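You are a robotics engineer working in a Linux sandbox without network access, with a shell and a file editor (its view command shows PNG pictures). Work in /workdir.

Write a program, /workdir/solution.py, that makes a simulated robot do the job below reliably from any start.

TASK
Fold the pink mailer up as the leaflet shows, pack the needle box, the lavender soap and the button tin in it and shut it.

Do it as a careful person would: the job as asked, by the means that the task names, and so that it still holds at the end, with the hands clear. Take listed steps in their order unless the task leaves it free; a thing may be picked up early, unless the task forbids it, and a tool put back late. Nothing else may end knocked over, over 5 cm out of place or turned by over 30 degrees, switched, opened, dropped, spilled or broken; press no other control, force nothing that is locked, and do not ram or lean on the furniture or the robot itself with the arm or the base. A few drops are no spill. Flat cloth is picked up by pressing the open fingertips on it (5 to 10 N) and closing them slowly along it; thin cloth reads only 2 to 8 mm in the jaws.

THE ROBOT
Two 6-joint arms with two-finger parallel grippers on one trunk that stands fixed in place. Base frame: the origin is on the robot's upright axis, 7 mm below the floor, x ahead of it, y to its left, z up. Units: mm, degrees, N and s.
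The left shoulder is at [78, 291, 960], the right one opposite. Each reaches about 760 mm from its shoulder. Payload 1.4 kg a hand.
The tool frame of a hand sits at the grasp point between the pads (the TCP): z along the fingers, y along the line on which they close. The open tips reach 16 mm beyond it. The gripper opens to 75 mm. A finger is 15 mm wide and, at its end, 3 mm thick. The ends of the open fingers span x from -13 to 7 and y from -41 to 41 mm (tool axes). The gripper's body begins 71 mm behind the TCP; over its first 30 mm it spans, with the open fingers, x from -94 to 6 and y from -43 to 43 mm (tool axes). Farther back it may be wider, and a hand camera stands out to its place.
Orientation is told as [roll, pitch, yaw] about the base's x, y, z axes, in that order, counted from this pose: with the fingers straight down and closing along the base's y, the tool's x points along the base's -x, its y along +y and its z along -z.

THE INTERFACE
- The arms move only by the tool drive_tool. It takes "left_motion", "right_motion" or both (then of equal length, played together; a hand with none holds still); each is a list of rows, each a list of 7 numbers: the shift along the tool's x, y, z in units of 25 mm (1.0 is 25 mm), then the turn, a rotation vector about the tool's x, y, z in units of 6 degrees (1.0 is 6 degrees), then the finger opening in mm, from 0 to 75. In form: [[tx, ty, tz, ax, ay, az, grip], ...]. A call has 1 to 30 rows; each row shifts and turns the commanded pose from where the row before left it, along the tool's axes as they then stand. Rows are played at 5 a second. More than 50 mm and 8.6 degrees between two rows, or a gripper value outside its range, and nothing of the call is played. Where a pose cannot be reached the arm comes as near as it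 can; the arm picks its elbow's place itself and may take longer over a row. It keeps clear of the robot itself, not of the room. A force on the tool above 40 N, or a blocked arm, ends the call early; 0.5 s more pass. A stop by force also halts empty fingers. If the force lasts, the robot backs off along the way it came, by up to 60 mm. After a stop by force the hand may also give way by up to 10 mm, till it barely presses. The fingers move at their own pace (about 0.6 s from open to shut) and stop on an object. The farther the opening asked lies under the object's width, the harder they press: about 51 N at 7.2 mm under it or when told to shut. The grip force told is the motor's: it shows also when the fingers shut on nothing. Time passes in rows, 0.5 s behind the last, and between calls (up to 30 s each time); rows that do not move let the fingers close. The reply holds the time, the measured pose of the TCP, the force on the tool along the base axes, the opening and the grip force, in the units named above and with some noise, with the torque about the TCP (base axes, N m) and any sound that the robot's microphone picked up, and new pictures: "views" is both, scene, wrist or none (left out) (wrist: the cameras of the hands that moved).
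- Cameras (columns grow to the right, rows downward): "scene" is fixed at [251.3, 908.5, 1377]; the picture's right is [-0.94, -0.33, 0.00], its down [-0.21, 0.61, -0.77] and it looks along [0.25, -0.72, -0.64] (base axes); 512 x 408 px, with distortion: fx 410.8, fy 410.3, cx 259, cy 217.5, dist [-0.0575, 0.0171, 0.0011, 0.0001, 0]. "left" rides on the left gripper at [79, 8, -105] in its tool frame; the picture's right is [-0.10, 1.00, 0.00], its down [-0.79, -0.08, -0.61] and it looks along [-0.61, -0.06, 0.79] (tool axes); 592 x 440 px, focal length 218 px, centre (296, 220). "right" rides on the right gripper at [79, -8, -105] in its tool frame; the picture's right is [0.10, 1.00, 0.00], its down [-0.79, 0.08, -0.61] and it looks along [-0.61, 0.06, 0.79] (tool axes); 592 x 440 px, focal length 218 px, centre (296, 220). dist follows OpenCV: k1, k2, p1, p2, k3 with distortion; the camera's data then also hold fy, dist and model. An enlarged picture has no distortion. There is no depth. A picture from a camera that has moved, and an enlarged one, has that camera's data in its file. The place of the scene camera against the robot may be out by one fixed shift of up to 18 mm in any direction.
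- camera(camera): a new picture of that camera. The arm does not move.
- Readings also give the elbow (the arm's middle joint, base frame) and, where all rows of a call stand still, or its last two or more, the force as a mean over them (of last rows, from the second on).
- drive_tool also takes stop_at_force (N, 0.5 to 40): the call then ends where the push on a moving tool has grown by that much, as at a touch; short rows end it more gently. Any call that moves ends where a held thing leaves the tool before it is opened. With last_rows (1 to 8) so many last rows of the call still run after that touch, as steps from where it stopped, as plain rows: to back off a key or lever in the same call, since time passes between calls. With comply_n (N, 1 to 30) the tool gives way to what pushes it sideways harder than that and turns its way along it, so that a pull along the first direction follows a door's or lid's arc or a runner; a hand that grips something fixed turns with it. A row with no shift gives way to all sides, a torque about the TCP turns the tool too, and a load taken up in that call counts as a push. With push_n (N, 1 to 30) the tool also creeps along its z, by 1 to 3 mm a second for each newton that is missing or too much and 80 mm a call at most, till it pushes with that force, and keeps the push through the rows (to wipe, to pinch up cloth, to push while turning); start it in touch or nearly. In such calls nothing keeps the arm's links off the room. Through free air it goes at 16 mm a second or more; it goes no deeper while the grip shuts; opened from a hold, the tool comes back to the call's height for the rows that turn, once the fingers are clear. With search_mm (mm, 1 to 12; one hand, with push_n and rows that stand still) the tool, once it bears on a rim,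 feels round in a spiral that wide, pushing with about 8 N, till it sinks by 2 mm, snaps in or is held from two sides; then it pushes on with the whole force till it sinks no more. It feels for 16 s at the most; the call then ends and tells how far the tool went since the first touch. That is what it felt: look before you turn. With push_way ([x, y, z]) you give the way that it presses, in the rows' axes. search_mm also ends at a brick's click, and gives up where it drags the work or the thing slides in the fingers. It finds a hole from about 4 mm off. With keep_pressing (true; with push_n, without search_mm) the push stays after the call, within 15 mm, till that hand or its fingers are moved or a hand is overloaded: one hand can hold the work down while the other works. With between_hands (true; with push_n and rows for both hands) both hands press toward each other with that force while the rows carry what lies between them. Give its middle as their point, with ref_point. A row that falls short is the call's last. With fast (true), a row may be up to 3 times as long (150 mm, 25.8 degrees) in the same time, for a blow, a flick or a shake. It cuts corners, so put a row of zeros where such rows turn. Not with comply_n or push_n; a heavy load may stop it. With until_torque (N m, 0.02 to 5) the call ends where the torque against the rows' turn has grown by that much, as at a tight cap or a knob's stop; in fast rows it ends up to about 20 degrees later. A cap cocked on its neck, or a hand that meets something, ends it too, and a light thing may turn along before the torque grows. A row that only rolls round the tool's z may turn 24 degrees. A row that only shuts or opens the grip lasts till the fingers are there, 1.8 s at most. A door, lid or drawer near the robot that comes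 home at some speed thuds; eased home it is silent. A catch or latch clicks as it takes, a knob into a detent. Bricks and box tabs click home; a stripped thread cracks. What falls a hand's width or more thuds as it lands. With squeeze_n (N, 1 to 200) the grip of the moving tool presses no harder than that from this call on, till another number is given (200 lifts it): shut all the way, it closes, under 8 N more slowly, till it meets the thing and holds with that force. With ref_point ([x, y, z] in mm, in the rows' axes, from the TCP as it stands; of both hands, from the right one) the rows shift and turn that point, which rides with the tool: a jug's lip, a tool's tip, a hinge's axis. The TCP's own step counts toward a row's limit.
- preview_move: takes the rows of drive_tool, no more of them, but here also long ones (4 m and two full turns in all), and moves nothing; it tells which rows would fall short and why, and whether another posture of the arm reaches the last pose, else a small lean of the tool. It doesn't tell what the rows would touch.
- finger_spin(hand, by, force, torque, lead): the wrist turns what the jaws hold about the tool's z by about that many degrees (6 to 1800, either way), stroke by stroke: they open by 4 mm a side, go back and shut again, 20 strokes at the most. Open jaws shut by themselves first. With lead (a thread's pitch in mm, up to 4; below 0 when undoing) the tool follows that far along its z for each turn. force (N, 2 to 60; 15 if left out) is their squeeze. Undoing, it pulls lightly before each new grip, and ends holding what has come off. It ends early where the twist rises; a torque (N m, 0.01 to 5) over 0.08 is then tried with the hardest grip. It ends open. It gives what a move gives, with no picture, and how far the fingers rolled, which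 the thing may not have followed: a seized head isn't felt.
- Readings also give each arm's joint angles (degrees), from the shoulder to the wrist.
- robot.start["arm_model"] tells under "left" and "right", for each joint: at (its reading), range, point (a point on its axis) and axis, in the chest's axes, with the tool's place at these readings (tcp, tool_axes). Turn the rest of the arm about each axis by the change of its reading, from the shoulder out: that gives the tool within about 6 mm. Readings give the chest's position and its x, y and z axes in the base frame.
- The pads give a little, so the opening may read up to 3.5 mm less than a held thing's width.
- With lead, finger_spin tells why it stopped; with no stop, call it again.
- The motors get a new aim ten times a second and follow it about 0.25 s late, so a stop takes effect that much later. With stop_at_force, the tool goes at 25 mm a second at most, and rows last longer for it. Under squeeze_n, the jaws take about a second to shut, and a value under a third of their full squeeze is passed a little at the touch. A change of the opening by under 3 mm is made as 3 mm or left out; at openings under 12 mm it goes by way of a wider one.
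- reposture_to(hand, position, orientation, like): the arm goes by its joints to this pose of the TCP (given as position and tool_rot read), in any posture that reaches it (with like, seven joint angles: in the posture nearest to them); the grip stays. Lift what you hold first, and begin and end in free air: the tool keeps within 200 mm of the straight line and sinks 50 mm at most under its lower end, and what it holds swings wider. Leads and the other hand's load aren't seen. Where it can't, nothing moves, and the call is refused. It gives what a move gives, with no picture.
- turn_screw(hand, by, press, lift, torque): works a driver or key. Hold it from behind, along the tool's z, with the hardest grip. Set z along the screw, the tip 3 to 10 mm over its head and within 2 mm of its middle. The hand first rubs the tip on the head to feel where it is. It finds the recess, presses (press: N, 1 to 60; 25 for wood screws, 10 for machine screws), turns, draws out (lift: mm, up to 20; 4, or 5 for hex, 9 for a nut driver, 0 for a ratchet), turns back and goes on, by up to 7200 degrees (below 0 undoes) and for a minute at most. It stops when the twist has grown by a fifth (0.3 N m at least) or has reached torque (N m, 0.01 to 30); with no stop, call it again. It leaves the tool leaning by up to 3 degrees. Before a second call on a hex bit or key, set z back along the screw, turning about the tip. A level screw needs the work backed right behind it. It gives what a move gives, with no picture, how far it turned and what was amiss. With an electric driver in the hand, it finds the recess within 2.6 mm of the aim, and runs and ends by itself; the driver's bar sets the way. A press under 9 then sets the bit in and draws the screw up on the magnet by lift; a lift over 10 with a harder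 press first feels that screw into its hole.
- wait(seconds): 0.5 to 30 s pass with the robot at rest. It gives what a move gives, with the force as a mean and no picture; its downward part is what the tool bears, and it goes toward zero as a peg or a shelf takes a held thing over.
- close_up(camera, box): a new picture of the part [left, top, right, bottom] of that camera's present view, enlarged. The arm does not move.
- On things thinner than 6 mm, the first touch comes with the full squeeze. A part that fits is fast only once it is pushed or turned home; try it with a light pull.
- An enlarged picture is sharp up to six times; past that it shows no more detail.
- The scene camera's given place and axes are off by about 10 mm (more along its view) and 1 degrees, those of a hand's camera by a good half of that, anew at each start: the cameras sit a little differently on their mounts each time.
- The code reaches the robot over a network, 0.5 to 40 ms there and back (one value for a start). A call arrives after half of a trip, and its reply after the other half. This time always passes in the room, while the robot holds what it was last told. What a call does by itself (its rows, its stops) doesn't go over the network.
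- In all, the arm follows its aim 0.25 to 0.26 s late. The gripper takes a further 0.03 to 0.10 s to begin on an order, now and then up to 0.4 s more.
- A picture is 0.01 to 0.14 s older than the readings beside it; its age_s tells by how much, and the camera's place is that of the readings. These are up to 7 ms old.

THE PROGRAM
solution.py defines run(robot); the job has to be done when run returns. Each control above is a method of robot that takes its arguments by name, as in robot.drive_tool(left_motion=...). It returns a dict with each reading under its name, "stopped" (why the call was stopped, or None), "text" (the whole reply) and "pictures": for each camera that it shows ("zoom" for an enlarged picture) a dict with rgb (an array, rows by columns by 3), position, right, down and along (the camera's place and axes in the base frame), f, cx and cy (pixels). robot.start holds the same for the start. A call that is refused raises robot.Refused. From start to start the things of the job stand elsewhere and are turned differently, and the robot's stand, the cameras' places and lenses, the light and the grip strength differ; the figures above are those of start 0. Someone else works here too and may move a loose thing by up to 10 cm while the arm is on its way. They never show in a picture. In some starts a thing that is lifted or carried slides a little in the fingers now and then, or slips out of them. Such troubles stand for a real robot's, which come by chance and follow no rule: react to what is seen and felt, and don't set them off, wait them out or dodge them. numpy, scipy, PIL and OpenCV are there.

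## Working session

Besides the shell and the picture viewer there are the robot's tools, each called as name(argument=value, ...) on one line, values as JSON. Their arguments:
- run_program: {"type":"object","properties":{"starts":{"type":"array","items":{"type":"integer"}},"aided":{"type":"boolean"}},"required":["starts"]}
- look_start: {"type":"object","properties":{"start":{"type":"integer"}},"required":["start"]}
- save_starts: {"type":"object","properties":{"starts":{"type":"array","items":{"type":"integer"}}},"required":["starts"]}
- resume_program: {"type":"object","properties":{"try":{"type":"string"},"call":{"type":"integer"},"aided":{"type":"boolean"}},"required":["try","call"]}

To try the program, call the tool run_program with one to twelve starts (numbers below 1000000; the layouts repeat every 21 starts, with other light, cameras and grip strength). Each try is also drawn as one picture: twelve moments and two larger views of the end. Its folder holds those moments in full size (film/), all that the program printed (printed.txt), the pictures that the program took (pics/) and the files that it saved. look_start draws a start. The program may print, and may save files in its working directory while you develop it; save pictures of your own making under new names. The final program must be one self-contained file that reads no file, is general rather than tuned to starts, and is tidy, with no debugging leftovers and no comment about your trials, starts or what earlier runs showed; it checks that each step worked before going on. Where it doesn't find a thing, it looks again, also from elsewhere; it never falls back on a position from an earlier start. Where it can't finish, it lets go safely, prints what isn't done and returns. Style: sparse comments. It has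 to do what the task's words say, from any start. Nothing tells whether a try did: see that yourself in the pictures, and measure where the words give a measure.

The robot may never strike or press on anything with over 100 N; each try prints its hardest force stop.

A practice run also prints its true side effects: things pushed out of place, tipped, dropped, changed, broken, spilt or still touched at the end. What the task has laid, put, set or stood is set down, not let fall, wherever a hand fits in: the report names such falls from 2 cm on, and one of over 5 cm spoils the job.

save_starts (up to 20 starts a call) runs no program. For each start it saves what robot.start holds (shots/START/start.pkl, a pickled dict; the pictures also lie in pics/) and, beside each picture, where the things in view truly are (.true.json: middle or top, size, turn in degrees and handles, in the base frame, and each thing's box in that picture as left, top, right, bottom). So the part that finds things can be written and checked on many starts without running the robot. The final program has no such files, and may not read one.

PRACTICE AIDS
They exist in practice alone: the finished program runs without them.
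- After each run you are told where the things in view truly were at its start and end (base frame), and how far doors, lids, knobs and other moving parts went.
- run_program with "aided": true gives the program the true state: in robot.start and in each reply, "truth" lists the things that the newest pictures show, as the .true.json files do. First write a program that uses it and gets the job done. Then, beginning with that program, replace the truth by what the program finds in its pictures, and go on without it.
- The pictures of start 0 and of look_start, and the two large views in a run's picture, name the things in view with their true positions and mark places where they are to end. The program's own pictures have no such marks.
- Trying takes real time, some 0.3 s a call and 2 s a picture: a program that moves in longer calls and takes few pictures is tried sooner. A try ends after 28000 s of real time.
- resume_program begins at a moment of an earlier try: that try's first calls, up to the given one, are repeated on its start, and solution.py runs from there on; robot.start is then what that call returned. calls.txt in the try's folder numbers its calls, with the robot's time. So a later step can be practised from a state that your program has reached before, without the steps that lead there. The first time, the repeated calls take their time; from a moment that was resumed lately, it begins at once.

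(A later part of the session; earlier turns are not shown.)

```bash
cd /workdir && cat exp/sim.py exp/walk.py exp/replay.py; sed -n 1,60p src/70_job.py
```

```text
# kinematic walk through the job from a saved state (no physics)
exec(open('/workdir/exp/tv.py').read().split("if __name__")[0])
DRY=True
class Fake:
    class Refused(Exception): pass
    def __init__(s):
        s.start=pickle.load(open('/workdir/shots/19/start.pkl','rb'));s.r=dict(s.start);s.t=0;s.P={}
    def drive_tool(s,**k):
        for h in s.P:
            for row in k.get(h+'_motion',[]):
                p,R=s.P[h];s.P[h]=[p+R@np.array(row[:3])*25,R@turn(np.array(row[3:6])*6)];s.r[h+'_width']=row[6]
            s.r[h+'_position']=s.P[h][0];s.r[h+'_tool_rot']=Rotation.from_matrix(s.P[h][1]@DOWN).as_euler('xyz',degrees=True)
        s.t+=.5+.2*len(k.get('left_motion') or k.get('right_motion'));s.r['t']=s.t
        return dict(s.r)
Rig.view=lambda *a,**k:None
real_locate,real_outline=locate,outlines_of
locate=outlines_of=lambda *a:True
Job.carry=lambda H,arm,thing,p:(setattr(arm,'load',50),H.approach(arm,dict(p,grip=0)),setattr(arm,'load',0))
real_follow=follow
follow=lambda v,s,w:(s[0],1)
_fitted=fitted
fitted=lambda v,m,s:m if v[0] is None else _fitted(v,m,s)
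Hands.see=lambda *a:1
def adopt(rig):
    for a in rig.arms: rig.robot.robot.P[a.side]=[a.command[0]-a.command[1]@TIP,a.command[1]]
def fake_job(path):
    H=resume(Fake(),path);adopt(H.rig);return H
STEPS=[('start_lid',),('start_front',),('fold_front',),('stand_lid',),('fold_back',),*[('fold_ear',w,s) for s in(1,-1) for w in('front','back')],('start_side',1),('start_side',-1),
  *[(n,s) for s in(1,-1) for n in('raise_side','roll_side')],('pack',0),('pack',1),('pack',2),('fold_tuck',),*[(n,s) for s in(1,-1) for n in('start_wing','fold_wing')],('raise_lid',),('tuck_in',),('press_lid',)]
def why(H,strokes,holds=()):
    for i,pts in enumerate(strokes):
        for arm in H.rig.arms: print('  ',i,arm.side,[round(min(H.planner.stroke(arm,pts[:k+1])[0],99)) for k in range(len(pts))],[round(min(H.planner.stroke(arm,[p])[0],99)) for p in pts])
    for arm in H.rig.arms: print('   holds',arm.side,[round(min(H.planner.stroke(arm,[p])[0],99)) for p in holds])
_prep=Hands.prepare
def _prepare(H,recipe,*a):
    H.recipe=recipe;return _prep(H,recipe,*a)
Hands.prepare=_prepare
def options(H,pts,arm,every=1):
    for p in pts:
        ax=p['options'][::every];at=p['at'](ax) if callable(p['at']) else np.tile(p['at'],(len(ax),1));q,sl=arm.joints_for(at,ax);g=p.get('grip',0)
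        lack=H.planner.crowding(arm,q,g,[p['shape']],[],p.get('touch',()));w=p['wish'](ax)
        print(''.join(' ' if c>25 else 'x' if s<3.5 else '#' if l>9 else str(int(max(l,0))) for s,l,c in zip(sl,lack,w)))
Arm.tip=property(lambda a:a.aim[0])
exec(open('/workdir/exp/lays.py').read())
import io
def one(n):
    o=io.StringIO();t0=time.time();notes=[]
    with contextlib.redirect_stdout(o):
        H=layout(n);H.table.tall=4*ndimage.distance_transform_edt(~ndimage.binary_opening(H.table.tall<=0,iterations=10));shifts=0
        H.arrange(lid_prying,crosswise(H.mailer),EASY-6)
        for _ in range(40):
            task=next(H.to_do(),None)
            if not task: break
            name=task[0].__name__+''.join(str(getattr(x,'name',x))[0] for x in task[1:]);k=len(o.getvalue());print('>>',name)
            try:
                task[0](*task[1:]);c=int(re.findall(r'plan (-?\d+)',o.getvalue()[k:])[-1])
                if c>=EASY+8*(name=='tuck_in'): notes.append(f'{name}={c}')
            except Trouble as e:
                notes.append(f'{name}:{e}'.replace('the hands do not reach','NO').upper());old=H.table,H.mailer.pose
                if task[0].__name__=='pack': task[1].packed=True;continue
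                G=job_at((400,20,-85));G.mailer.state[5:]=H.mailer.state[5:];adopt(G.rig)
                try: getattr(G,task[0].__name__)(*task[1:])
                except Trouble: break
                H.mailer.state[5:]=G.mailer.state[5:]
    open(f'/tmp/walk{n}.txt','w').write(o.getvalue())
    print(n,f"{H.rig.robot.robot.t:.0f}s cpu {time.time()-t0:.0f} shifts {o.getvalue().count('shift')}",*notes,flush=True)
with multiprocessing.get_context('fork').Pool(2) as P: P.map(one,[int(a) for a in sys.argv[1:]] or range(20),1)
exec(open('/workdir/exp/feas.py').read())
H=fake_job(sys.argv[1]);b=Hands.begin
def begin(H,plan):
    for arm,path in((H.rig.other(plan.arm),plan.hold or []),(plan.arm,plan.path)):
        g=0
        for p in path: g=p.get('grip',g);m=p['shape'];print(arm.side[0],m.local(p['at']).round(),'z',p['axes'][:,2]@m.axes,'x',p['axes'][:,0]@m.axes,p['q'].round(),*worst(H,arm,dict(p,grip=g)))
    return b(H,plan)
Hands.begin=begin
d=Fake.drive_tool
def drive(s,**k):
    r=d(s,**k);a=H.rig.left if 'left_motion' in k else H.rig.right;print(callno(H)+1,a.side[0],len(k[a.side+'_motion']),end='; ');return r
Fake.drive_tool=drive
t=next(H.to_do());t[0](*t[1:]);print()

# ---------------------------------------------------------------- the job

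FLOOR_SPOTS = [(0, 0), (45, 0), (-45, 0), (0, -35), (70, -35), (-70, -35)]
SQUARE = vec(400, 20, -85)  # a pose in which most steps are in easy reach


def crosswise(mailer):
    """A pose in which the lid is in easy reach, too."""
    return vec(390, 80, -30) if cos(mailer.yaw) > -0.2 else vec(390, 80, -150)


def angles(start, end, step=18):
    return np.linspace(start, end, int(abs(end - start) / step) + 2)


def lid_edges():
    return [(('wing', s), (s * 100, 229.4), (s * 0.34, 0.94)) for s in (-1, 1)]


def far_pins(mailer, side):
    return pins(mailer, [(-side * u, -5) for u in (50, 65, 25)], 18)


def side_folds(side, values):
    return dict(zip(side_panels(side), values))


class Job(Hands):
    def pry(self, arm, path):
        """Feel for the table beside a flat panel, then lift the panel by its edge."""
        self.rig.move(arm, path[1], dict(push=-9 * Z, rows=4))
        path = [dict(point, at=point['at'] + (arm.tip - arm.aim[0] + 1) * Z) for point in path]
        inward = unit(path[2]['push'] * [1, 1, 0])
        self.rig.move(arm, dict(path[1], push=-2.5 * Z, rows=2), dict(at=path[1]['at'] + 8 * inward, step=3),
                      dict(push=path[2]['push'] + inward - 3.5 * Z, rows=3))
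        self.rig.move(arm, *path[2:-1], dict(rows=5))
        self.note(arm, '.top')  # DEBUG
        self.rig.move(arm, path[-1])

    def shove(self, arm, path, release):
        """Fold a crease as far as a stroke goes, dwell there and ease back by some of its points."""
        self.guide(arm, path[1:] + [dict(path[-1], rows=14)])
        self.rig.move(arm, *[dict(point, push=0 * Z, step=20) for point in path[::-1][:release + 1]])

    def bring_near(self):
        """Push the flat blank to where both hands reach it."""
        for _ in range(3):
            if self.attempt(self.arrange, lid_prying, crosswise(self.mailer), EASY - 6):
                break
        for arm in self.rig.arms:
            self.park(arm)

    def start_lid(self):
        self.pry(*self.prepare(lid_prying, crosswise(self.mailer)))
        self.look({'lid': 16})

    def start_front(self):
        def recipe(mailer):
            shapes = [mailer] + [mailer.tipped(angle).folded({'front': angle, 'back': 8}) for angle in angles(0, 55)]
```

```bash
cd /workdir && ./build.sh exp/full.py && python3 exp/zv.py 121_start77 left,right 830 1060
```

```text
(no output)
```

View /workdir/v/a.png

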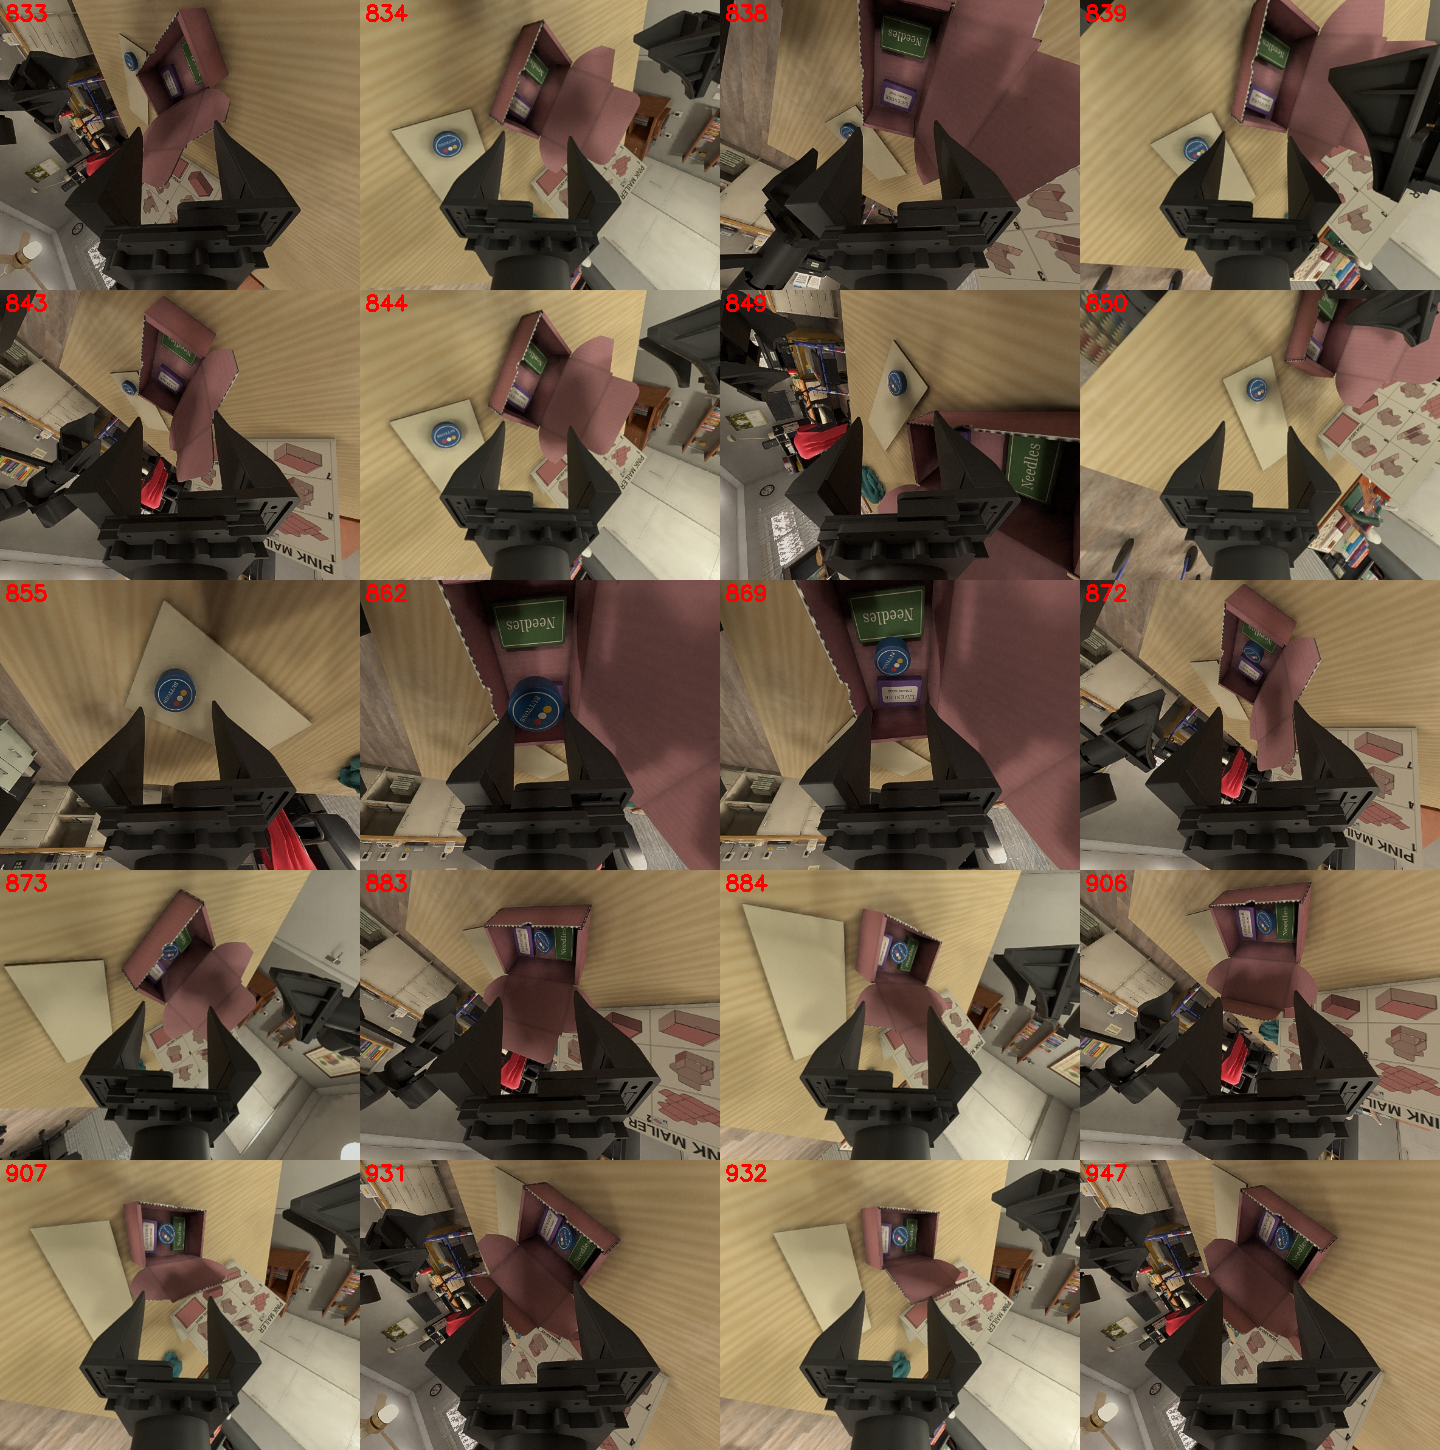

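```bash
cd /workdir && python3 - <<'E'
import cv2,numpy as np
P='/workdir/runs/121_start77/pics/'
import glob
print(sorted(int(f.split('/')[-1].split('_')[0]) for f in glob.glob(P+'*_right.png'))[-22:])
ims=[]
for n,k,b in ((869,'left',(180,0,400,220)),(906,'left',(200,0,400,200)),(932,'right',(220,40,380,200)),(993,'right',(150,20,450,320)),(1030,'right',(150,20,450,320)),(1052,'right',(150,20,450,320)),(1076,'right',(150,20,450,320)),(1099,'right',(150,20,450,320)),(1111,'right',(150,20,450,320))):
    im=cv2.imread(f'{P}{n:03d}_{k}.png')[b[1]:b[3],b[0]:b[2]]
    im=cv2.resize(im,(440,440),interpolation=cv2.INTER_CUBIC);im=(255*(im/255)**.7).astype(np.uint8);cv2.putText(im,str(n),(5,20),0,.7,(0,0,255),2);ims.append(im)
cv2.imwrite('/workdir/v/a.png',np.vstack([np.hstack(ims[i:i+3]) for i in range(0,9,3)]))
E
```

```text
[873, 884, 907, 932, 948, 962, 982, 993, 1012, 1030, 1052, 1076, 1099, 1111, 1136, 1151, 1164, 1177, 1191, 1206, 1220, 1234]
```

View /workdir/v/a.png

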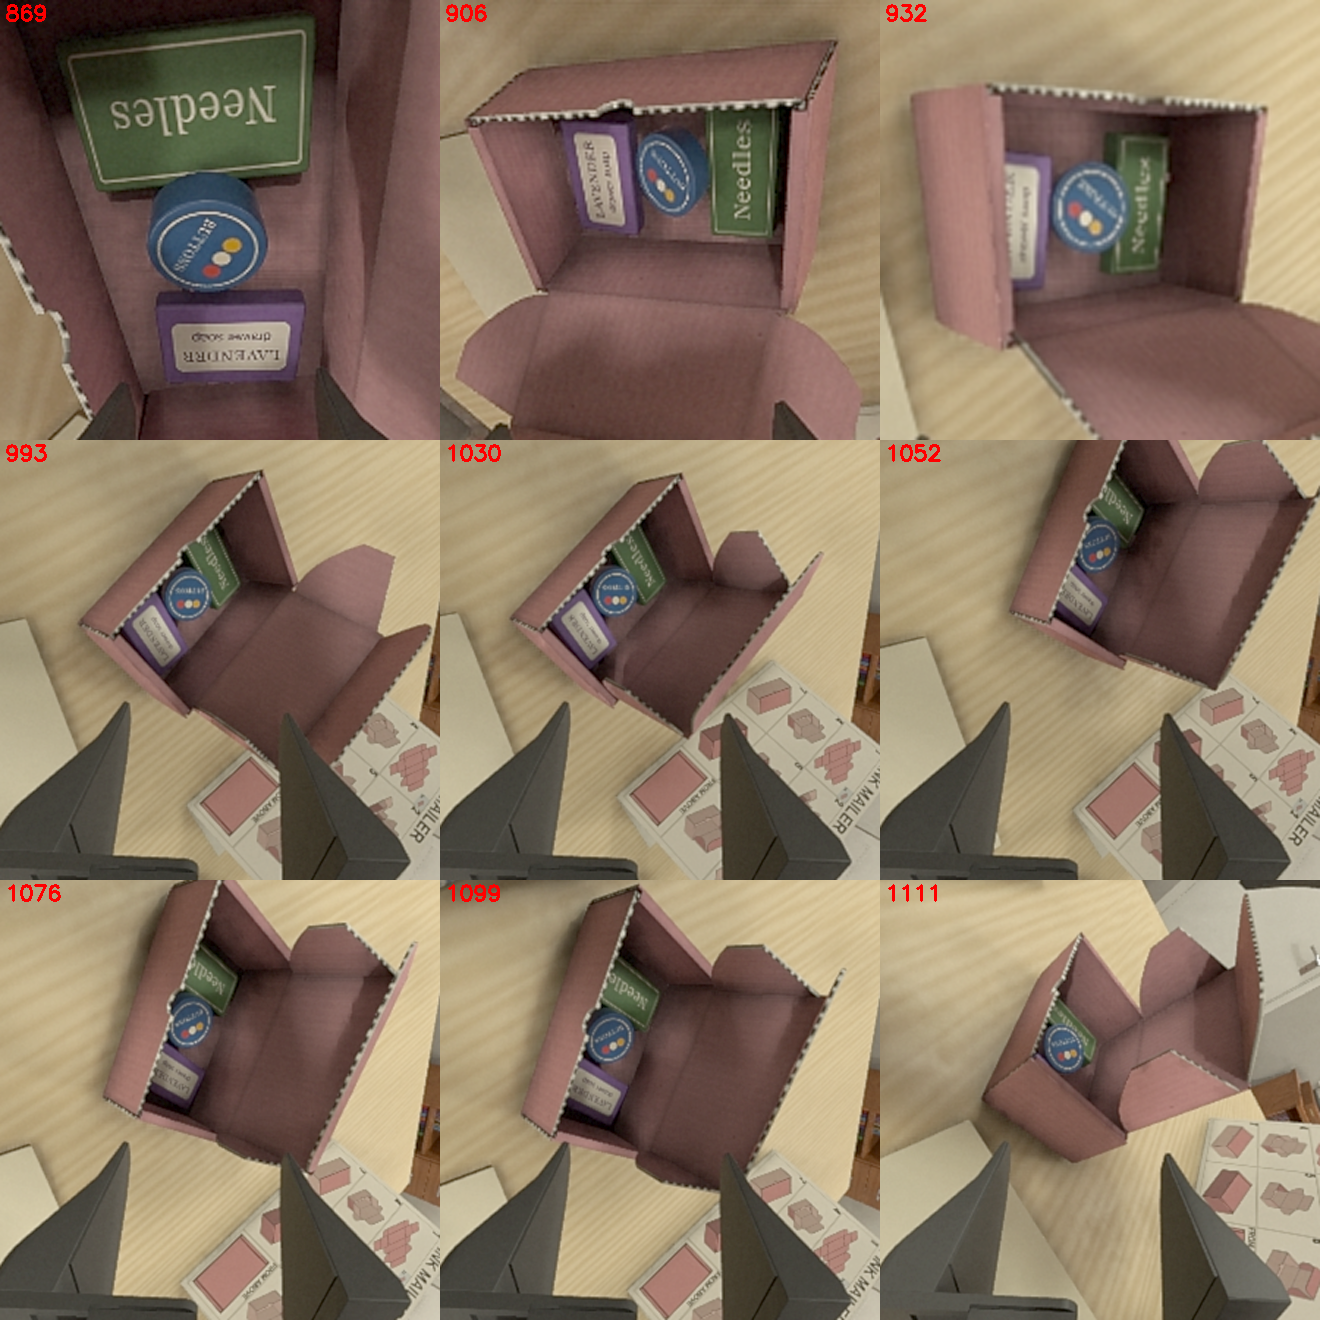

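```bash
cd /workdir && python3 exp/zv.py 121_start77 left,right 715 835; sed -n '/def find/,/def take_aim/p' src/70_job.py; sed -n '/def take_aim/,/print/p' src/70_job.py; sed -n '/^class Thing/,$p' src/30_model.py; grep -n -A22 'def carrying' src/55_strokes.py; grep -n -A14 'def dragging' src/55_strokes.py
```

```text
    def find(self, thing):
        """Look for a thing where it was last, then in the mailer and farther afield."""
        around = [thing.middle + 140 * heading(angle) for angle in (125, -125, 0)]
        for place, slant in (thing.middle, 0.5), (self.mailer.centre, 0.3), *zip(around, (0.5, 0.9, 0.5)):
            if locate(thing, self.watch(place, slant)[:2], 150 + 1.5 * np.linalg.norm(place - thing.middle)):
                return
        raise Trouble(f'the {thing.name} is not to be seen')

    def take_aim(self, arm, thing, over, grasp, *onward):
    def take_aim(self, arm, thing, over, grasp, *onward):
        """Look at a thing from close above; returns the path set right for it, if that path still does."""
        thing.middle, yaw = grasp['at'] + 5 * Z, thing.yaw
        self.snap(arm, 'over')  # DEBUG
        if not locate(thing, [self.rig.view(arm)], 30):
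            raise Trouble(f'the {thing.name} is not where it was')
        print('  off', (thing.middle - grasp['at'] - 5 * Z).round(), round(thing.yaw - yaw), end=' ')  # DEBUG
class Thing:
    """One of the things to pack: its size, its place in the mailer, its colour and where it was last seen."""

    def __init__(self, name, size, slot, colour):
        self.name, self.size, self.slot, self.colour = name, vec(*size), slot, colour
        self.round = size[0] == size[1]
        self.middle, self.yaw, self.packed = None, 0.0, False
        rim = [heading(angle) for angle in range(0, 360, 15)] if self.round else [X + Y, X - Y, Y - X, -X - Y]
        self.corners = np.vstack([rim + Z, rim - Z]) * self.size / 2

    @property
    def axes(self):
        return turn(Z * self.yaw)

    def distance(self, points):
        spots = (points - self.middle) @ self.axes
        if self.round:
            spots = np.linalg.norm(spots[..., :2], axis=-1, keepdims=True) * X + spots * Z
        return box_distance(spots, 0, self.size / 2)


def things_to_pack():
    def green(pink, warm, bright):
        return (pink < -0.32) & (warm > -0.15) & (bright > 3.1)

    def purple(pink, warm, bright):
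        return (pink > 0.3) & (pink - 1.5 * warm > 0.32) & (bright > 3.5)

    def blue(pink, warm, bright):
        return (warm < -0.16) & (pink > -0.25) & (pink < 0.15 - 0.4 * warm) & (bright - warm > 3.7)

    return [Thing('needle box', (85, 45, 16), (-55, 5), green), Thing('lavender soap', (75, 50, 17), (51.5, 5), purple),
            Thing('button tin', (51, 51, 17), (-3.5, 0), blue)]

140:def carrying(shape, thing, yaw, foot, last_yaw, tilt=0 * Z):
141-    """A stroke that takes a thing by its sides, across a yaw, and sets it down turned and perhaps on an edge."""
142-    def lean(tools, up):
143-        return (angle_to(tools @ vec(sin(15), 0, cos(15)), -up) / 18) ** 2
144-
145-    def point(place, across, up, grip, steady=900, **more):
146-        return dict(at=place, options=pinching(across, (-8, 0, 8)), shape=shape, grip=grip, steady=steady, step=14,
147-                    wish=lambda tools: lean(tools, up), touch=['floor', 'front', 'back'], **more)
148-
149-    def hidden(tools):
150-        corners = thing.middle + thing.corners[::3 if thing.round else 1] @ thing.axes.T
151-        return np.any([shape.cast(corner, grasp + 54 * Z + tools @ EYE - corner) < 1 for corner in corners], 0)
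152-
153-    width, grasp = thing.size[1], vec(*thing.middle[:2], shape.table + BOARD + 3)
154-    across, change = heading(yaw + 90), turn(tilt) @ turn(Z * (last_yaw - yaw))
155-    foot, up = foot + width / 2 * sin(np.linalg.norm(tilt)) * Z, change @ Z
156-    return [dict(point(grasp + 54 * Z, across, Z, width + 20), wish=lambda tools: lean(tools, Z) + 18 * hidden(tools)),
157-            point(grasp, across, Z, width + 20, 25),
158-            point(foot + 105 * up, change @ across, up, width, 25, turned=change, roll=360),
159-            point(foot + 4 * up, change @ across, up, width + 7)]
160-
161-
162-def forking(shape, side):
82:def dragging(shapes, spot):
83-    """A stroke that draws the mailer through some places, unturned, with the upright fingertips pressed on its floor."""
84-    def point(shape, height, push):
85-        return dict(at=shape.at(*spot, height), push=push, shape=shape, steady=900, step=10, rows=2,
86-                    wish=lambda tools: (angle_to(tools[..., 2], -Z) / 7) ** 2)
87-
88-    drawing = [point(shape, 0, 2.5 * unit(shapes[-1].centre - shapes[0].centre) - 6 * Z) for shape in shapes]
89-    return [point(shapes[0], 25, 0 * Z), point(shapes[0], 0, -6 * Z), *drawing,
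90-            point(shapes[-1], 0, -5 * Z), point(shapes[-1], 25, 0 * Z)]
91-
92-
93-def unrolling(shape, side):
94-    """A stroke in which the upright fingers pass out between the ears and take a side's inner wall along."""
95-    def point(u, w, force, touch=side_panels(side)[:3]):
96-        return dict(at=shape.at(side * u, 0, w), shape=shape, push=shape.way(side * force, 0), touch=touch, step=12,
```

View /workdir/v/a.png

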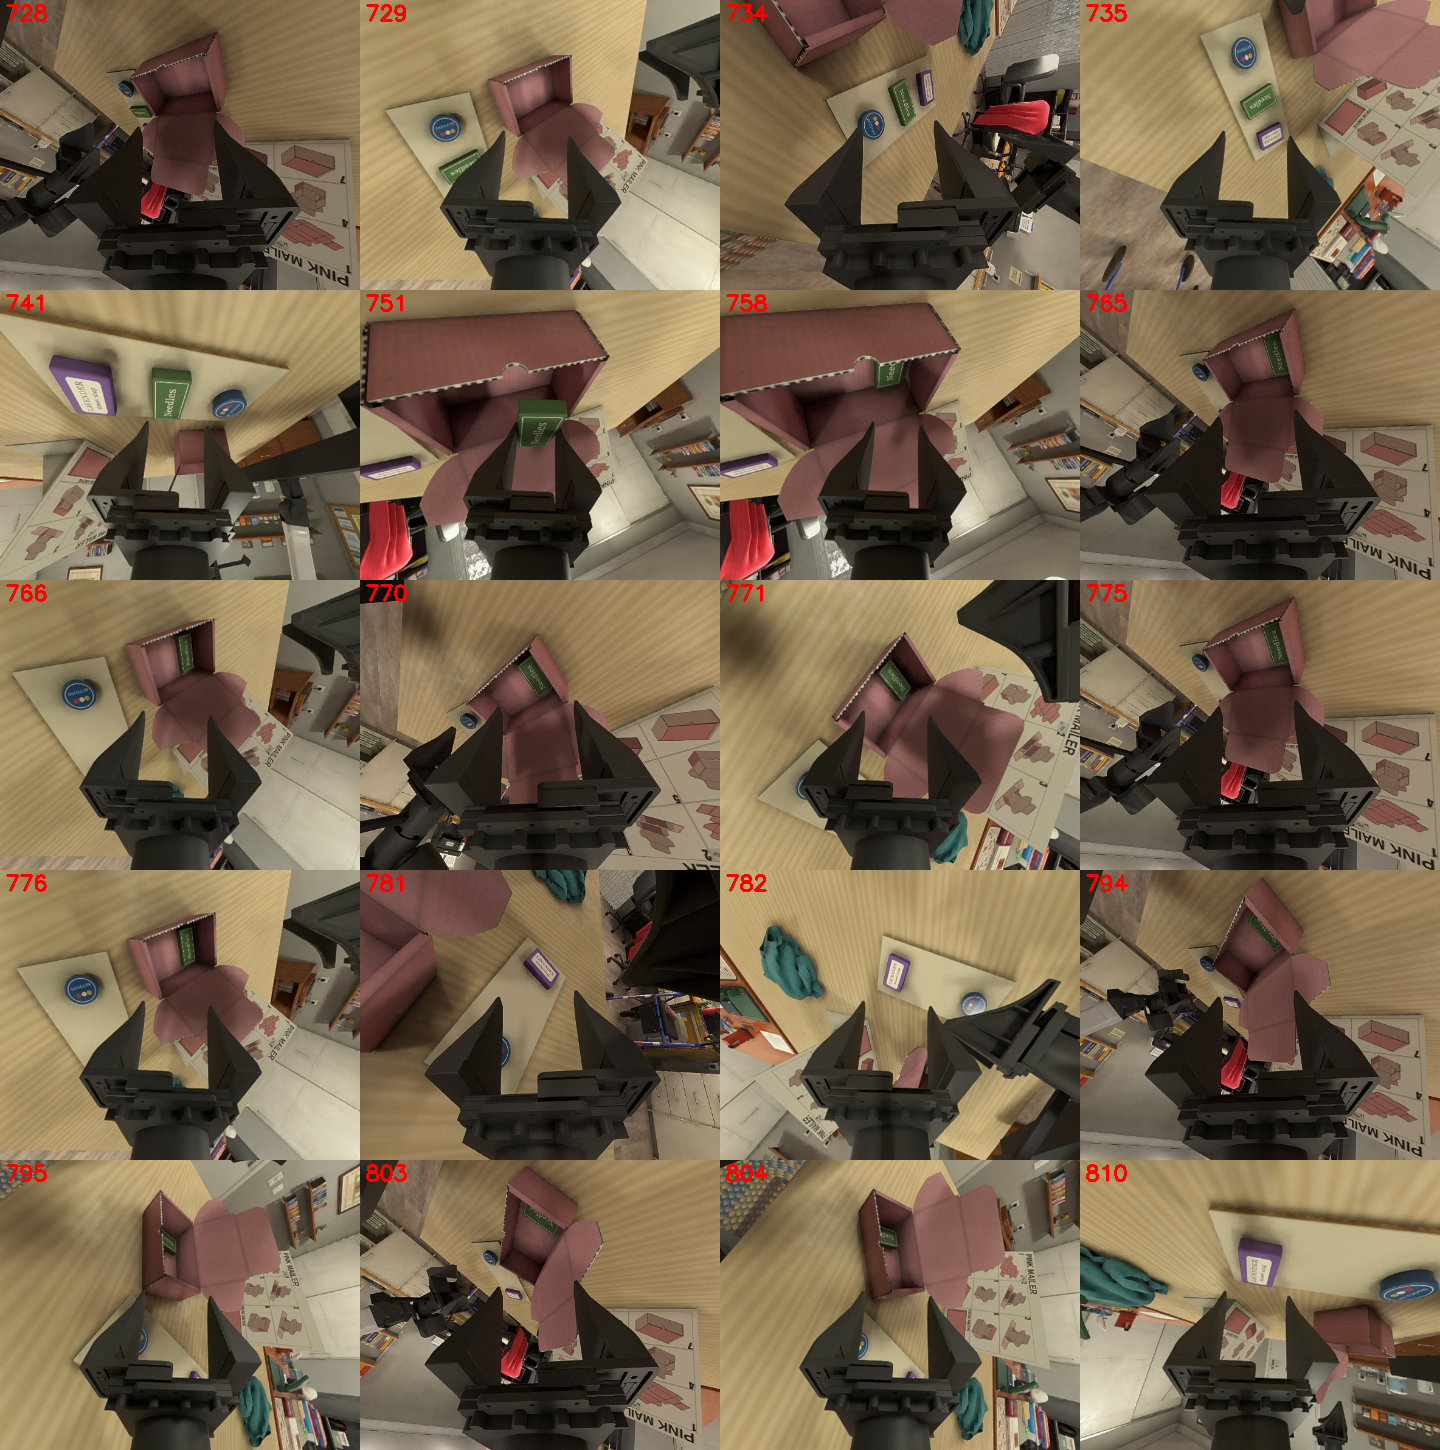

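```bash
cd /workdir && cat exp/dbg.py; cat exp/full.py build.sh mk.sh; ls runs/120_start22 | head -20
```

```text
import pickle, os, time
np.set_printoptions(precision=1,suppress=True,linewidth=200)
TRUE={'front wall':'front','back wall':'back','lid':'lid','tuck flap':'tuck'}
for _n,_s in(('left',-1),('right',1)):
    for _a,_b in(('front ear','front ear'),('back ear','back ear'),('lid wing','wing'),('outer wall','outer'),('wall top','top'),('inner wall','inner')): TRUE[_n+' '+_a]=(_b,_s)
def short(n): return n if isinstance(n,str) else ''.join(w[0] for w in n[0].split())+'-+'[n[1]>0]
def fmt(m): return f'{m.state[:3]} y{m.yaw:.1f} '+' '.join(f'{short(n)}={m[n]:.0f}' for n in CREASES if abs(m[n])>=1)
class Spy:
    def __init__(s,robot):
        s.robot=robot;s.start=robot.start;s.Refused=robot.Refused;s.n=0;s.T={};s.moved=0;s.note(robot.start)
    def note(s,r):
        for t in r.get('truth') or []: t['n']=s.n;s.T[TRUE.get(t['name'].replace('pink mailer ',''),t['name'])]=t
        for l in r['text'].split('\n'):
            if 'sound' in l or 'heard' in l: print('   ##',s.n,l)
        if r.get('stopped'): print('   ## STOP',s.n,r['stopped'])
    def __getattr__(s,k):
        def f(**kw):
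            r=getattr(s.robot,k)(**kw);s.n+=1
            if k=='drive_tool': s.moved=s.n
            s.note(r);return r
        return f
    def true(s):
        m=s.T.get('pink mailer')
        if not m: return ''
        p=f"{[int(c) for c in m['centre']]} y{m['yaw']:.0f} "+(f"t{m['tilt']} " if m['tilt'] else '')
        new=p!=s.__dict__.get('oldp');s.oldp=p
        return (p if new else '')+s.changes()
    def changes(s):
        old=s.__dict__.setdefault('old',{});out=[]
        for n in CREASES:
            if n in s.T and s.T[n]['n']>=s.moved and abs(s.T[n]['now']-old.get(n,0))>=1.5: old[n]=s.T[n]['now'];out.append(f"{short(n)}={old[n]:.0f}")
        return ' '.join(out)
    def mailer(s):
        m=s.T['pink mailer'];return Mailer([*m['centre'],m['yaw'],0]+[s.T[n]['now'] if n in s.T else 0 for n in CREASES])
def overlay(view,m,name=None,reach=6):
    im=np.ascontiguousarray(view.rgb[...,::-1]).copy()
    tu,sh=m.placements();P=sh[EDGE_PANEL]+np.einsum('nij,nj->ni',tu[EDGE_PANEL],EDGE_POINT)
    vis=(m.cast(view.eye,P-view.eye)>.985)&((P-view.eye)@view.axes[:,2]>10)
    for p in view.project(P[vis]):
        if abs(p).max()<3000: cv2.circle(im,(int(round(p[0])),int(round(p[1]))),1,(255,0,0),-1)
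    for p in match_edges(view,m,reach)[2]: im[int(round(p[1]))%im.shape[0],int(round(p[0]))%im.shape[1]]=(0,255,0)
    if name: cv2.imwrite(name,im)
    return im
def save_state(rig,name,say=1,**more):
    n=rig.robot.n+getattr(rig,'n0',0)
    pickle.dump(dict(arms=[dict(a.__dict__) for a in rig.arms],scene=rig.scene_mount,n=n,more=more),open(name+'.state','wb'));say and print('== state',name,'call',n)
def load_state(rig,path):
    d=pickle.load(open(path,'rb'));rig.scene_mount=d['scene'];rig.n0=d['n']
    for a,s in zip(rig.arms,d['arms']): a.__dict__.update(s)
    return d['more']
def save_views(views,name):
    pickle.dump([{**{k:x for k,x in v.__dict__.items() if k not in('rig','tones','robot')},'arm':v.arm and v.arm.side,'postures':{a.side:q for a,q in v.postures.items()}} for v in views],open(name,'wb'))
def load_views(rig,name):
    out=[]
    for d in pickle.load(open(name,'rb')):
        v=View(dict(rgb=d['rgb'],f=1,cx=0,cy=0,right=X,down=Y,along=Z,position=Z),rig);v.__dict__.update(d)
        v.arm=d['arm'] and getattr(rig,d['arm']);v.postures={getattr(rig,s):q for s,q in d['postures'].items()};v.place();out.append(v)
    return out
def show(rig,arm,m,tag=''):
    I=lambda v:','.join(f'{x:.0f}' for x in v)
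    print(rig.robot.n+getattr(rig,'n0',0),tag,arm.side[0],I(m.local(arm.tip)),'e',I((arm.tip-arm.aim[0])@m.axes),'F',I(arm.felt@m.axes),f'w{arm.width:.1f}' if arm.width>.3 else '',rig.robot.true())
DRY=PRECISE=False
def resume(robot,path):
    if 'scene' not in robot.start['pictures']: robot.start['pictures']['scene']=pickle.load(open(f"/workdir/shots/{int(path.split('start')[1].split('/')[0])%21}/start.pkl",'rb'))['pictures']['scene']
    rig=Rig(Spy(robot));more=load_state(rig,'/workdir/runs/'+path+'.state');return thaw(rig,more)
def thaw(rig,more):
    t=Table.__new__(Table);t.__dict__.update(more['table']);t.low,t.tall=t.low.astype(float),t.tall.astype(float);th=things_to_pack()
    for x in th: x.__dict__.update(more['things'][x.name])
    t.things=th;H=Job(rig,Mailer(more['m']),t);H.things=th;H.truth=more['truth'];return H
def keep(H,name,say=0):
    t=dict(vars(H.table));t.pop('views',0);t.update(low=t['low'].astype(np.float16),tall=t['tall'].astype(np.float16),things=[x.name for x in t['things']])
    save_state(H.rig,name,say,m=H.mailer.state,truth=H.truth,table=t,things={x.name:dict(middle=x.middle,yaw=x.yaw,packed=x.packed) for x in H.things})
def callno(H): return H.rig.robot.n+getattr(H.rig,'n0',0)
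def to_own(H,p): o,b,tw=H.truth;return o+b+turn(Z*tw)@(vec(*p)-o)
def true_mailer(H):
    S=H.rig.robot;m=Mailer(H.mailer.state);t=S.T.get('pink mailer')
    if t and t['n']>=S.moved: m.state[:2]=to_own(H,t['centre'])[:2];m.state[3]=m.yaw+wrap(t['yaw']+H.truth[2]-m.yaw)
    for n in CREASES:
        if n in S.T and S.T[n]['n']>=S.moved: m[n]=S.T[n]['now']
    return m
def diffs(m,t,lim=4):
    d=m.pose-t.pose;o=[f'xy{d[:2].round()}']*int(np.hypot(*d[:2])>5)+[f'yaw{d[2]:.1f}']*int(abs(d[2])>2)
    t=t.folded({('inner',s):t['inner',s]+t['top',s]-m['top',s] for s in(-1,1)})
    return o+[f'{short(c)}={m[c]:.0f}({t[c]:.0f})' for c in CREASES if abs(m[c]-t[c])>lim and 'top' not in c]
def _see(H,views,shapes,expected,est,seen):
    n=callno(H);due=H.mailer;H.mailer=est;t=true_mailer(H);d=diffs(est,t,5);print('==',n,H.rig.robot.true(),*[f'q{seen:.2f}']*int(seen<.45),*(['~',*d] if d else []));save_views(views,f'look{n:04d}.views')
    pickle.dump(dict(expected=dict(expected),shapes=[s.state for s in shapes],true=t.state,est=est.state,q=seen),open(f'look{n:04d}.pkl','wb'))
    if np.linalg.norm((est.pose-t.pose)*[1,1,2])>18 or diffs(est.moved(*t.pose),t,16) or seen<=.33: print('WRONG')
    H.mailer=est if seen>.33 else due;keep(H,f'{n}')
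Hands.see=_see
def _note(H,arm,tag):
    if getattr(H,'quiet',1): return
    if not DRY: H.rig.view(arm if tag[0]=='.' and not PRECISE else None)
    show(H.rig,arm,H.mailer,tag)
Hands.note=_note
def _note_survey(H):
    S=H.rig.robot;t=S.T['pink mailer'];o=vec(*t['centre']);H.truth=o,H.mailer.centre-o,wrap(H.mailer.yaw-t['yaw']);H.things=list(H.table.things)
    print('   bias',H.truth[1],round(H.truth[2],1),fmt(H.mailer),'things',*[f"{x.middle-to_own(H,S.T[x.name]['centre'])} {(x.yaw-H.truth[2]-S.T[x.name]['yaw']+90)%180-90:.0f}" for x in H.things if x.name in S.T])
    n=callno(H);keep(H,f'{n}',1);save_views(H.table.views,f'survey{n:04d}.views');del H.table.views
Hands.note_survey=_note_survey
def plan_of(H,path):
    m=H.mailer
    for p in path: print('     ',m.local(p['at']),'z',p['axes'][:,2]@m.axes,'x',p['axes'][:,0]@m.axes,p['q'].round(),round(p.get('grip',-1)))
import sys,traceback
def logged(f):
    """Print to log.txt; only the last lines go to the reply."""
    def run(robot):
        with open('log.txt','w',1) as o,contextlib.redirect_stdout(o):
            try: f(robot);print('DONE')
            except Trouble as e: print('GAVE UP',e)
            except Exception: traceback.print_exc(file=o)
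        print(''.join(open('log.txt').readlines()[-2:]))
    return run
def _snap(H,arm,tag,thing=None):
    if DRY: return
    v=H.rig.view(arm);n=callno(H);S=H.rig.robot;save_views([v],f'{tag}{n:04d}.views');T={k:t for k,t in S.T.items() if t['n']>=S.moved}
    pickle.dump(dict(guess=H.mailer.state,true=true_mailer(H).state,T=T),open(f'{tag}{n:04d}.pkl','wb'))
    if thing and thing.name in T:
        t=T[thing.name];m=S.mailer()
        if tag=='after': print('put',m.local(vec(*t['centre'])).round(),round((t['yaw']-m.yaw)%180-90),t['tilt'],end=' ')
        else: print(tag,((to_own(H,t['centre'])-arm.tip)@arm.pose[1]).round(),end=' ')
Hands.snap=_snap
def verbose():
    b=Hands.begin
    def begin(H,plan):
        if plan.path: plan_of(H,(plan.hold or [])+plan.path)
        r=b(H,plan);H.holder and H.note(H.holder,'.hold');return r
    Hands.begin=begin
def loud(name):
    f=getattr(Job,name)
    def g(H,*a):
        Hands.quiet=0
        try: f(H,*a)
        finally: Hands.quiet=1
    g.__name__=name;setattr(Job,name,g)
def precise(side=1):
    global show,PRECISE;PRECISE=True
    def show(rig,arm,m,tag=''):
        I=lambda v,k=0:','.join(f'{x:.{k}f}' for x in v);S=rig.robot;t=S.T['pink mailer']
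        A=lambda n:(f"{S.T[n]['now']:.1f}" if S.T[n]['n']>=S.moved else '?')
        print(S.n+getattr(rig,'n0',0),tag,arm.side[0],I(m.local(arm.tip),1),'e',I((arm.tip-arm.aim[0])@m.axes),'F',I(arm.felt@m.axes),f'w{arm.width:.1f} |',I(t['centre'][:2]),f"{t['yaw']:.0f}",t['tilt'] or '','| f',A('front'),'b',A('back'),'oti',*[A(c) for c in side_panels(side)[:3]])
def wrenches():
    t=Rig.take
    def take(rig,r):
        t(rig,r)
        with open('wrench.pkl','ab') as o: pickle.dump((rig.robot.n+getattr(rig,'n0',0),r['stopped'],{a.side:dict(q=a.q,cmd=solve(a.side,*a.command)[0],F=a.felt,T=r[a.side+'_ft_torque'],unsure=a.unsure,sag=a.sag,push=a.push) for a in rig.arms},r['text'] if r['stopped'] else ''),o)
    Rig.take=take
for n in 'roll_side','tuck_in','fold_wing': loud(n)
run=logged(run)
#!/bin/bash
cd /workdir; cat src/*.py exp/dbg.py > /tmp/l.py
if [ -z "$1" ]; then cat src/*.py | grep -v '# DEBUG$' > solution.py; else cat /tmp/l.py "$@" > solution.py; fi
python3 exp/chk.py
#!/bin/bash
# mk.sh STATE 'python statements' : builds a resume experiment with notes on
cd /workdir; cat > exp/cur.py <<EOT
@logged
def run(robot):
    H=resume(robot,'$1');Hands.quiet=${3:-0}
    $2
EOT
./build.sh exp/cur.py
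107.state
123.state
142.state
163.state
184.state
194.state
204.state
223.state
233.state
252.state
272.state
292.state
303.state
324.state
345.state
367.state
37.state
380.state
403.state
446.state
```

```bash
cd /workdir && sed -n '/^class Mailer/,/^class Thing/p' src/30_model.py; sed -n '/^class View/,/^def /p' src/40_vision.py
```

```text
class Mailer:
    """Where the mailer is and how far each crease is folded."""

    def __init__(self, state):
        self.state = np.array(state, float)  # x, y, z, yaw, roll about the lower edge of the floor, the creases

    @property
    def centre(self):
        return self.state[:3].copy()

    @property
    def table(self):
        return self.state[2] - CARD / 2

    @property
    def yaw(self):
        return self.state[3]

    @property
    def roll(self):
        return self.state[4]

    @property
    def pose(self):
        return self.state[[0, 1, 3]]

    @property
    def axes(self):
        return turn(Z * self.yaw)

    def __getitem__(self, crease):
        return self.state[5 + CREASES.index(crease)]

    def __setitem__(self, crease, angle):
        self.state[5 + CREASES.index(crease)] = angle

    def folded(self, angles):
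        copy = Mailer(self.state)
        for crease, angle in angles.items():
            copy[crease] = angle
        return copy

    def moved(self, x, y, yaw):
        return Mailer([x, y, self.state[2], yaw, *self.state[4:]])

    def rolled(self, side):
        """Whether a side has caught: else its outer wall would have sprung back."""
        return self['outer', side] > 78

    def latched(self):
        """The angles of the creases that the rolled sides and the front wall hold fast."""
        fast = {crease: 89 if crease in ('front', 'back') else 90
                for side in (-1, 1) if self.rolled(side) for crease in ('front', 'back', *side_panels(side))}
        return fast | ({'tuck': 178 - self['lid']} if self['lid'] > 77 else {})

    def tipped(self, roll):
        """The mailer tilted over its floor's front edge, or below 0 over the back edge."""
        return Mailer([*self.state[:4], roll, *self.state[5:]])

    def toppled(self):
        """The mailer fallen over backward as far as its lid lets it."""
        turns, shifts = (each[EDGE_PANEL] for each in self.tipped(0).placements())
        _, v, w = self.local(shifts + np.einsum('nij,nj->ni', turns, EDGE_POINT)).T
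        return self.tipped(-np.degrees(np.arctan2(w, v - HALF_DEPTH))[v > HALF_DEPTH + 40].min(initial=90))

    def at(self, u, v, w):
        return self.centre + self.axes @ vec(u, v, w)

    def way(self, u, v, w=0):
        return self.axes @ vec(u, v, w)

    def local(self, point):
        return (point - self.centre) @ self.axes

    def contains(self, point):
        return (abs(self.local(point)) < [HALF_LENGTH, HALF_DEPTH, HEIGHT]).all()

    def placements(self):
        return placements(*self.state)

    def on(self, panel, u, v, w=0):
        """Where a point of the flat blank is now, and its panel's axes."""
        turns, shifts = self.placements()
        i = NAMES.index(panel)
        return shifts[i] + turns[i] @ vec(u, v, w), turns[i]

    def cast(self, eye, rays):
        """How far along each ray the card is first met (inf where it is missed)."""
        turns, shifts = self.placements()
        start, way = (eye - shifts)[:, None] @ turns, rays @ turns
        far = -start[..., 2] / (way[..., 2] + 1e-12)
        u, v = (np.clip((start[..., i] + way[..., i] * far) * 2 + 700.5, 0, 1399).astype(int) for i in (0, 1))
        return np.where((far > 0) & (CHART[v, u] == np.arange(len(NAMES))[:, None]), far, np.inf).min(0)

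    def distance(self, points, skip=()):
        """How far points are from the card."""
        least = np.full(points.shape[:-1], 86, np.float32)
        for name, gaps, axes, shift in zip(NAMES, CHART_GAPS, *self.placements()):
            if name not in skip:
                height = abs(points @ axes[:, 2] - shift @ axes[:, 2])
                near = height < least
                u, v = np.clip((points[near] - shift) @ axes[:, :2] + 350.5, 0, 699).astype(int).T
                least[near] = np.minimum(least[near], np.hypot(gaps[v, u], height[near]))
        return least - CARD / 2


class Thing:
class View:
    """A picture with its camera."""

    def __init__(self, picture, rig, arm=None):
        self.arm, self.rig = arm, rig
        self.rgb = np.asarray(picture['rgb'])
        self.size = vec(self.rgb.shape[1], self.rgb.shape[0])
        self.f = vec(picture['f'], picture.get('fy', picture['f']))
        self.middle = vec(picture['cx'], picture['cy']) - 0.5
        if 'dist' in picture:
            lens = np.array([[self.f[0], 0, self.middle[0]], [0, self.f[1], self.middle[1]], [0, 0, 1]])
            self.rgb = cv2.undistort(self.rgb, lens, np.asarray(picture['dist'], float))
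        axes = Rotation.from_matrix(np.array([picture[k] for k in ('right', 'down', 'along')]).T).as_matrix()
        self.told = np.array(picture['position'], float), axes
        self.postures = {each: each.q.copy() for each in rig.arms}
        self.widths = [each.width for each in rig.arms]
        if arm:
            if not hasattr(arm, 'camera'):
                tip, tool = arm.reading
                arm.camera = (self.told[0] - tip) @ tool, tool.T @ axes
            tool = axes @ arm.camera[1].T
            self.postures[arm] = solve(arm.side, self.told[0] - tool @ arm.camera[0], tool)[0]
        red, green, blue = np.moveaxis(np.log(cv2.GaussianBlur(self.rgb.astype(np.float32), (0, 0), 0.8) + 4), 2, 0)
        self.tones = np.dstack([red + blue - 2 * green, red - blue, red])  # pinkness, warmth, brightness
        self.place()

    def place(self, slip=np.zeros(6)):
        """Work out the camera's true pose; slip is a further small shift and turn of it."""
        if self.arm:
            point, axes, _ = chain(self.arm.side, self.postures[self.arm] + self.arm.offsets)
            self.hand = point + slip[:3], turn(slip[3:]) @ axes
            self.eye = self.hand[0] + self.hand[1] @ (self.arm.camera[0] + self.arm.mount[:3])
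            self.axes = self.hand[1] @ turn(self.arm.mount[3:]) @ self.arm.camera[1]
        else:
            mount = self.rig.scene_mount + slip * 0.3
            self.eye, self.axes = self.told[0] + mount[:3], turn(mount[3:]) @ self.told[1]

    def project(self, points):
        seen = (points - self.eye) @ self.axes
        return seen[..., :2] / np.maximum(seen[..., 2:], 1e-3) * self.f + self.middle

    def rays(self, pixels):
        flat = (np.asarray(pixels, float) - self.middle) / self.f
        return np.concatenate([flat, np.ones(flat.shape[:-1] + (1,))], -1) @ self.axes.T

    def ground(self, pixels, height):
        rays = self.rays(pixels)
        return self.eye + rays * (height - self.eye[2]) / np.minimum(rays[..., 2:], -1e-3)

    def within(self, pixels, margin=2):
        return ((pixels >= margin) & (pixels <= self.size - 1 - margin)).all(-1)

    def sample(self, pixels):
        """The tones at a two-dimensional array of pixels."""
        pixels = np.clip(pixels, -9, 2000).astype(np.float32)
        return cv2.remap(self.tones, pixels[..., 0], pixels[..., 1], cv2.INTER_LINEAR,
                         borderMode=cv2.BORDER_REPLICATE)

    def robot(self):
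        """Where the robot's arms and its other, dark grey parts are in the picture."""
        pink, warm, bright = np.moveaxis(self.tones, 2, 0)
        mask = ndimage.binary_opening((bright < 4.7) & (abs(pink) < 0.12) & (warm < 0.22), iterations=3).astype(np.uint8)
        for (arm, q), width in zip(self.postures.items(), self.widths):
            own = arm is self.arm
            rims = (balls(arm.side, q + arm.offsets, width)[:, None]
                    + (BALL_RADIUS[:, None, None] + (2 if own else 9)) * (self.axes[:, :2] @ COMPASS[:, ::3]).T)
            for part in np.split(rims, BALL_GROUPS)[:3 if own else None]:
                part = part[(part - self.eye) @ self.axes[:, 2] > 15]
                if len(part):
                    cv2.fillConvexPoly(mask, cv2.convexHull(self.project(part).astype(np.int32)), 1)
        return mask

    def votes(self):
        """For each pixel, whether it speaks for the mailer (1), against it (-1) or neither."""
        pink, warm, bright = np.moveaxis(self.tones, 2, 0)
        plain = (abs(pink + 0.1) < 0.2) & (warm > -0.1) & (bright > 4.2)
        return (is_pink(self.tones).astype(np.float32) - plain) * (self.robot == 0)

    def clear(self, pixels):
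        """Which pixels lie in the picture and are not covered by the robot."""
        columns, rows = np.moveaxis(np.clip(pixels + 0.5, 0, self.size - 1).astype(int), -1, 0)
        return self.within(pixels) & (self.robot[rows, columns] == 0)


def is_pink(tones):
```

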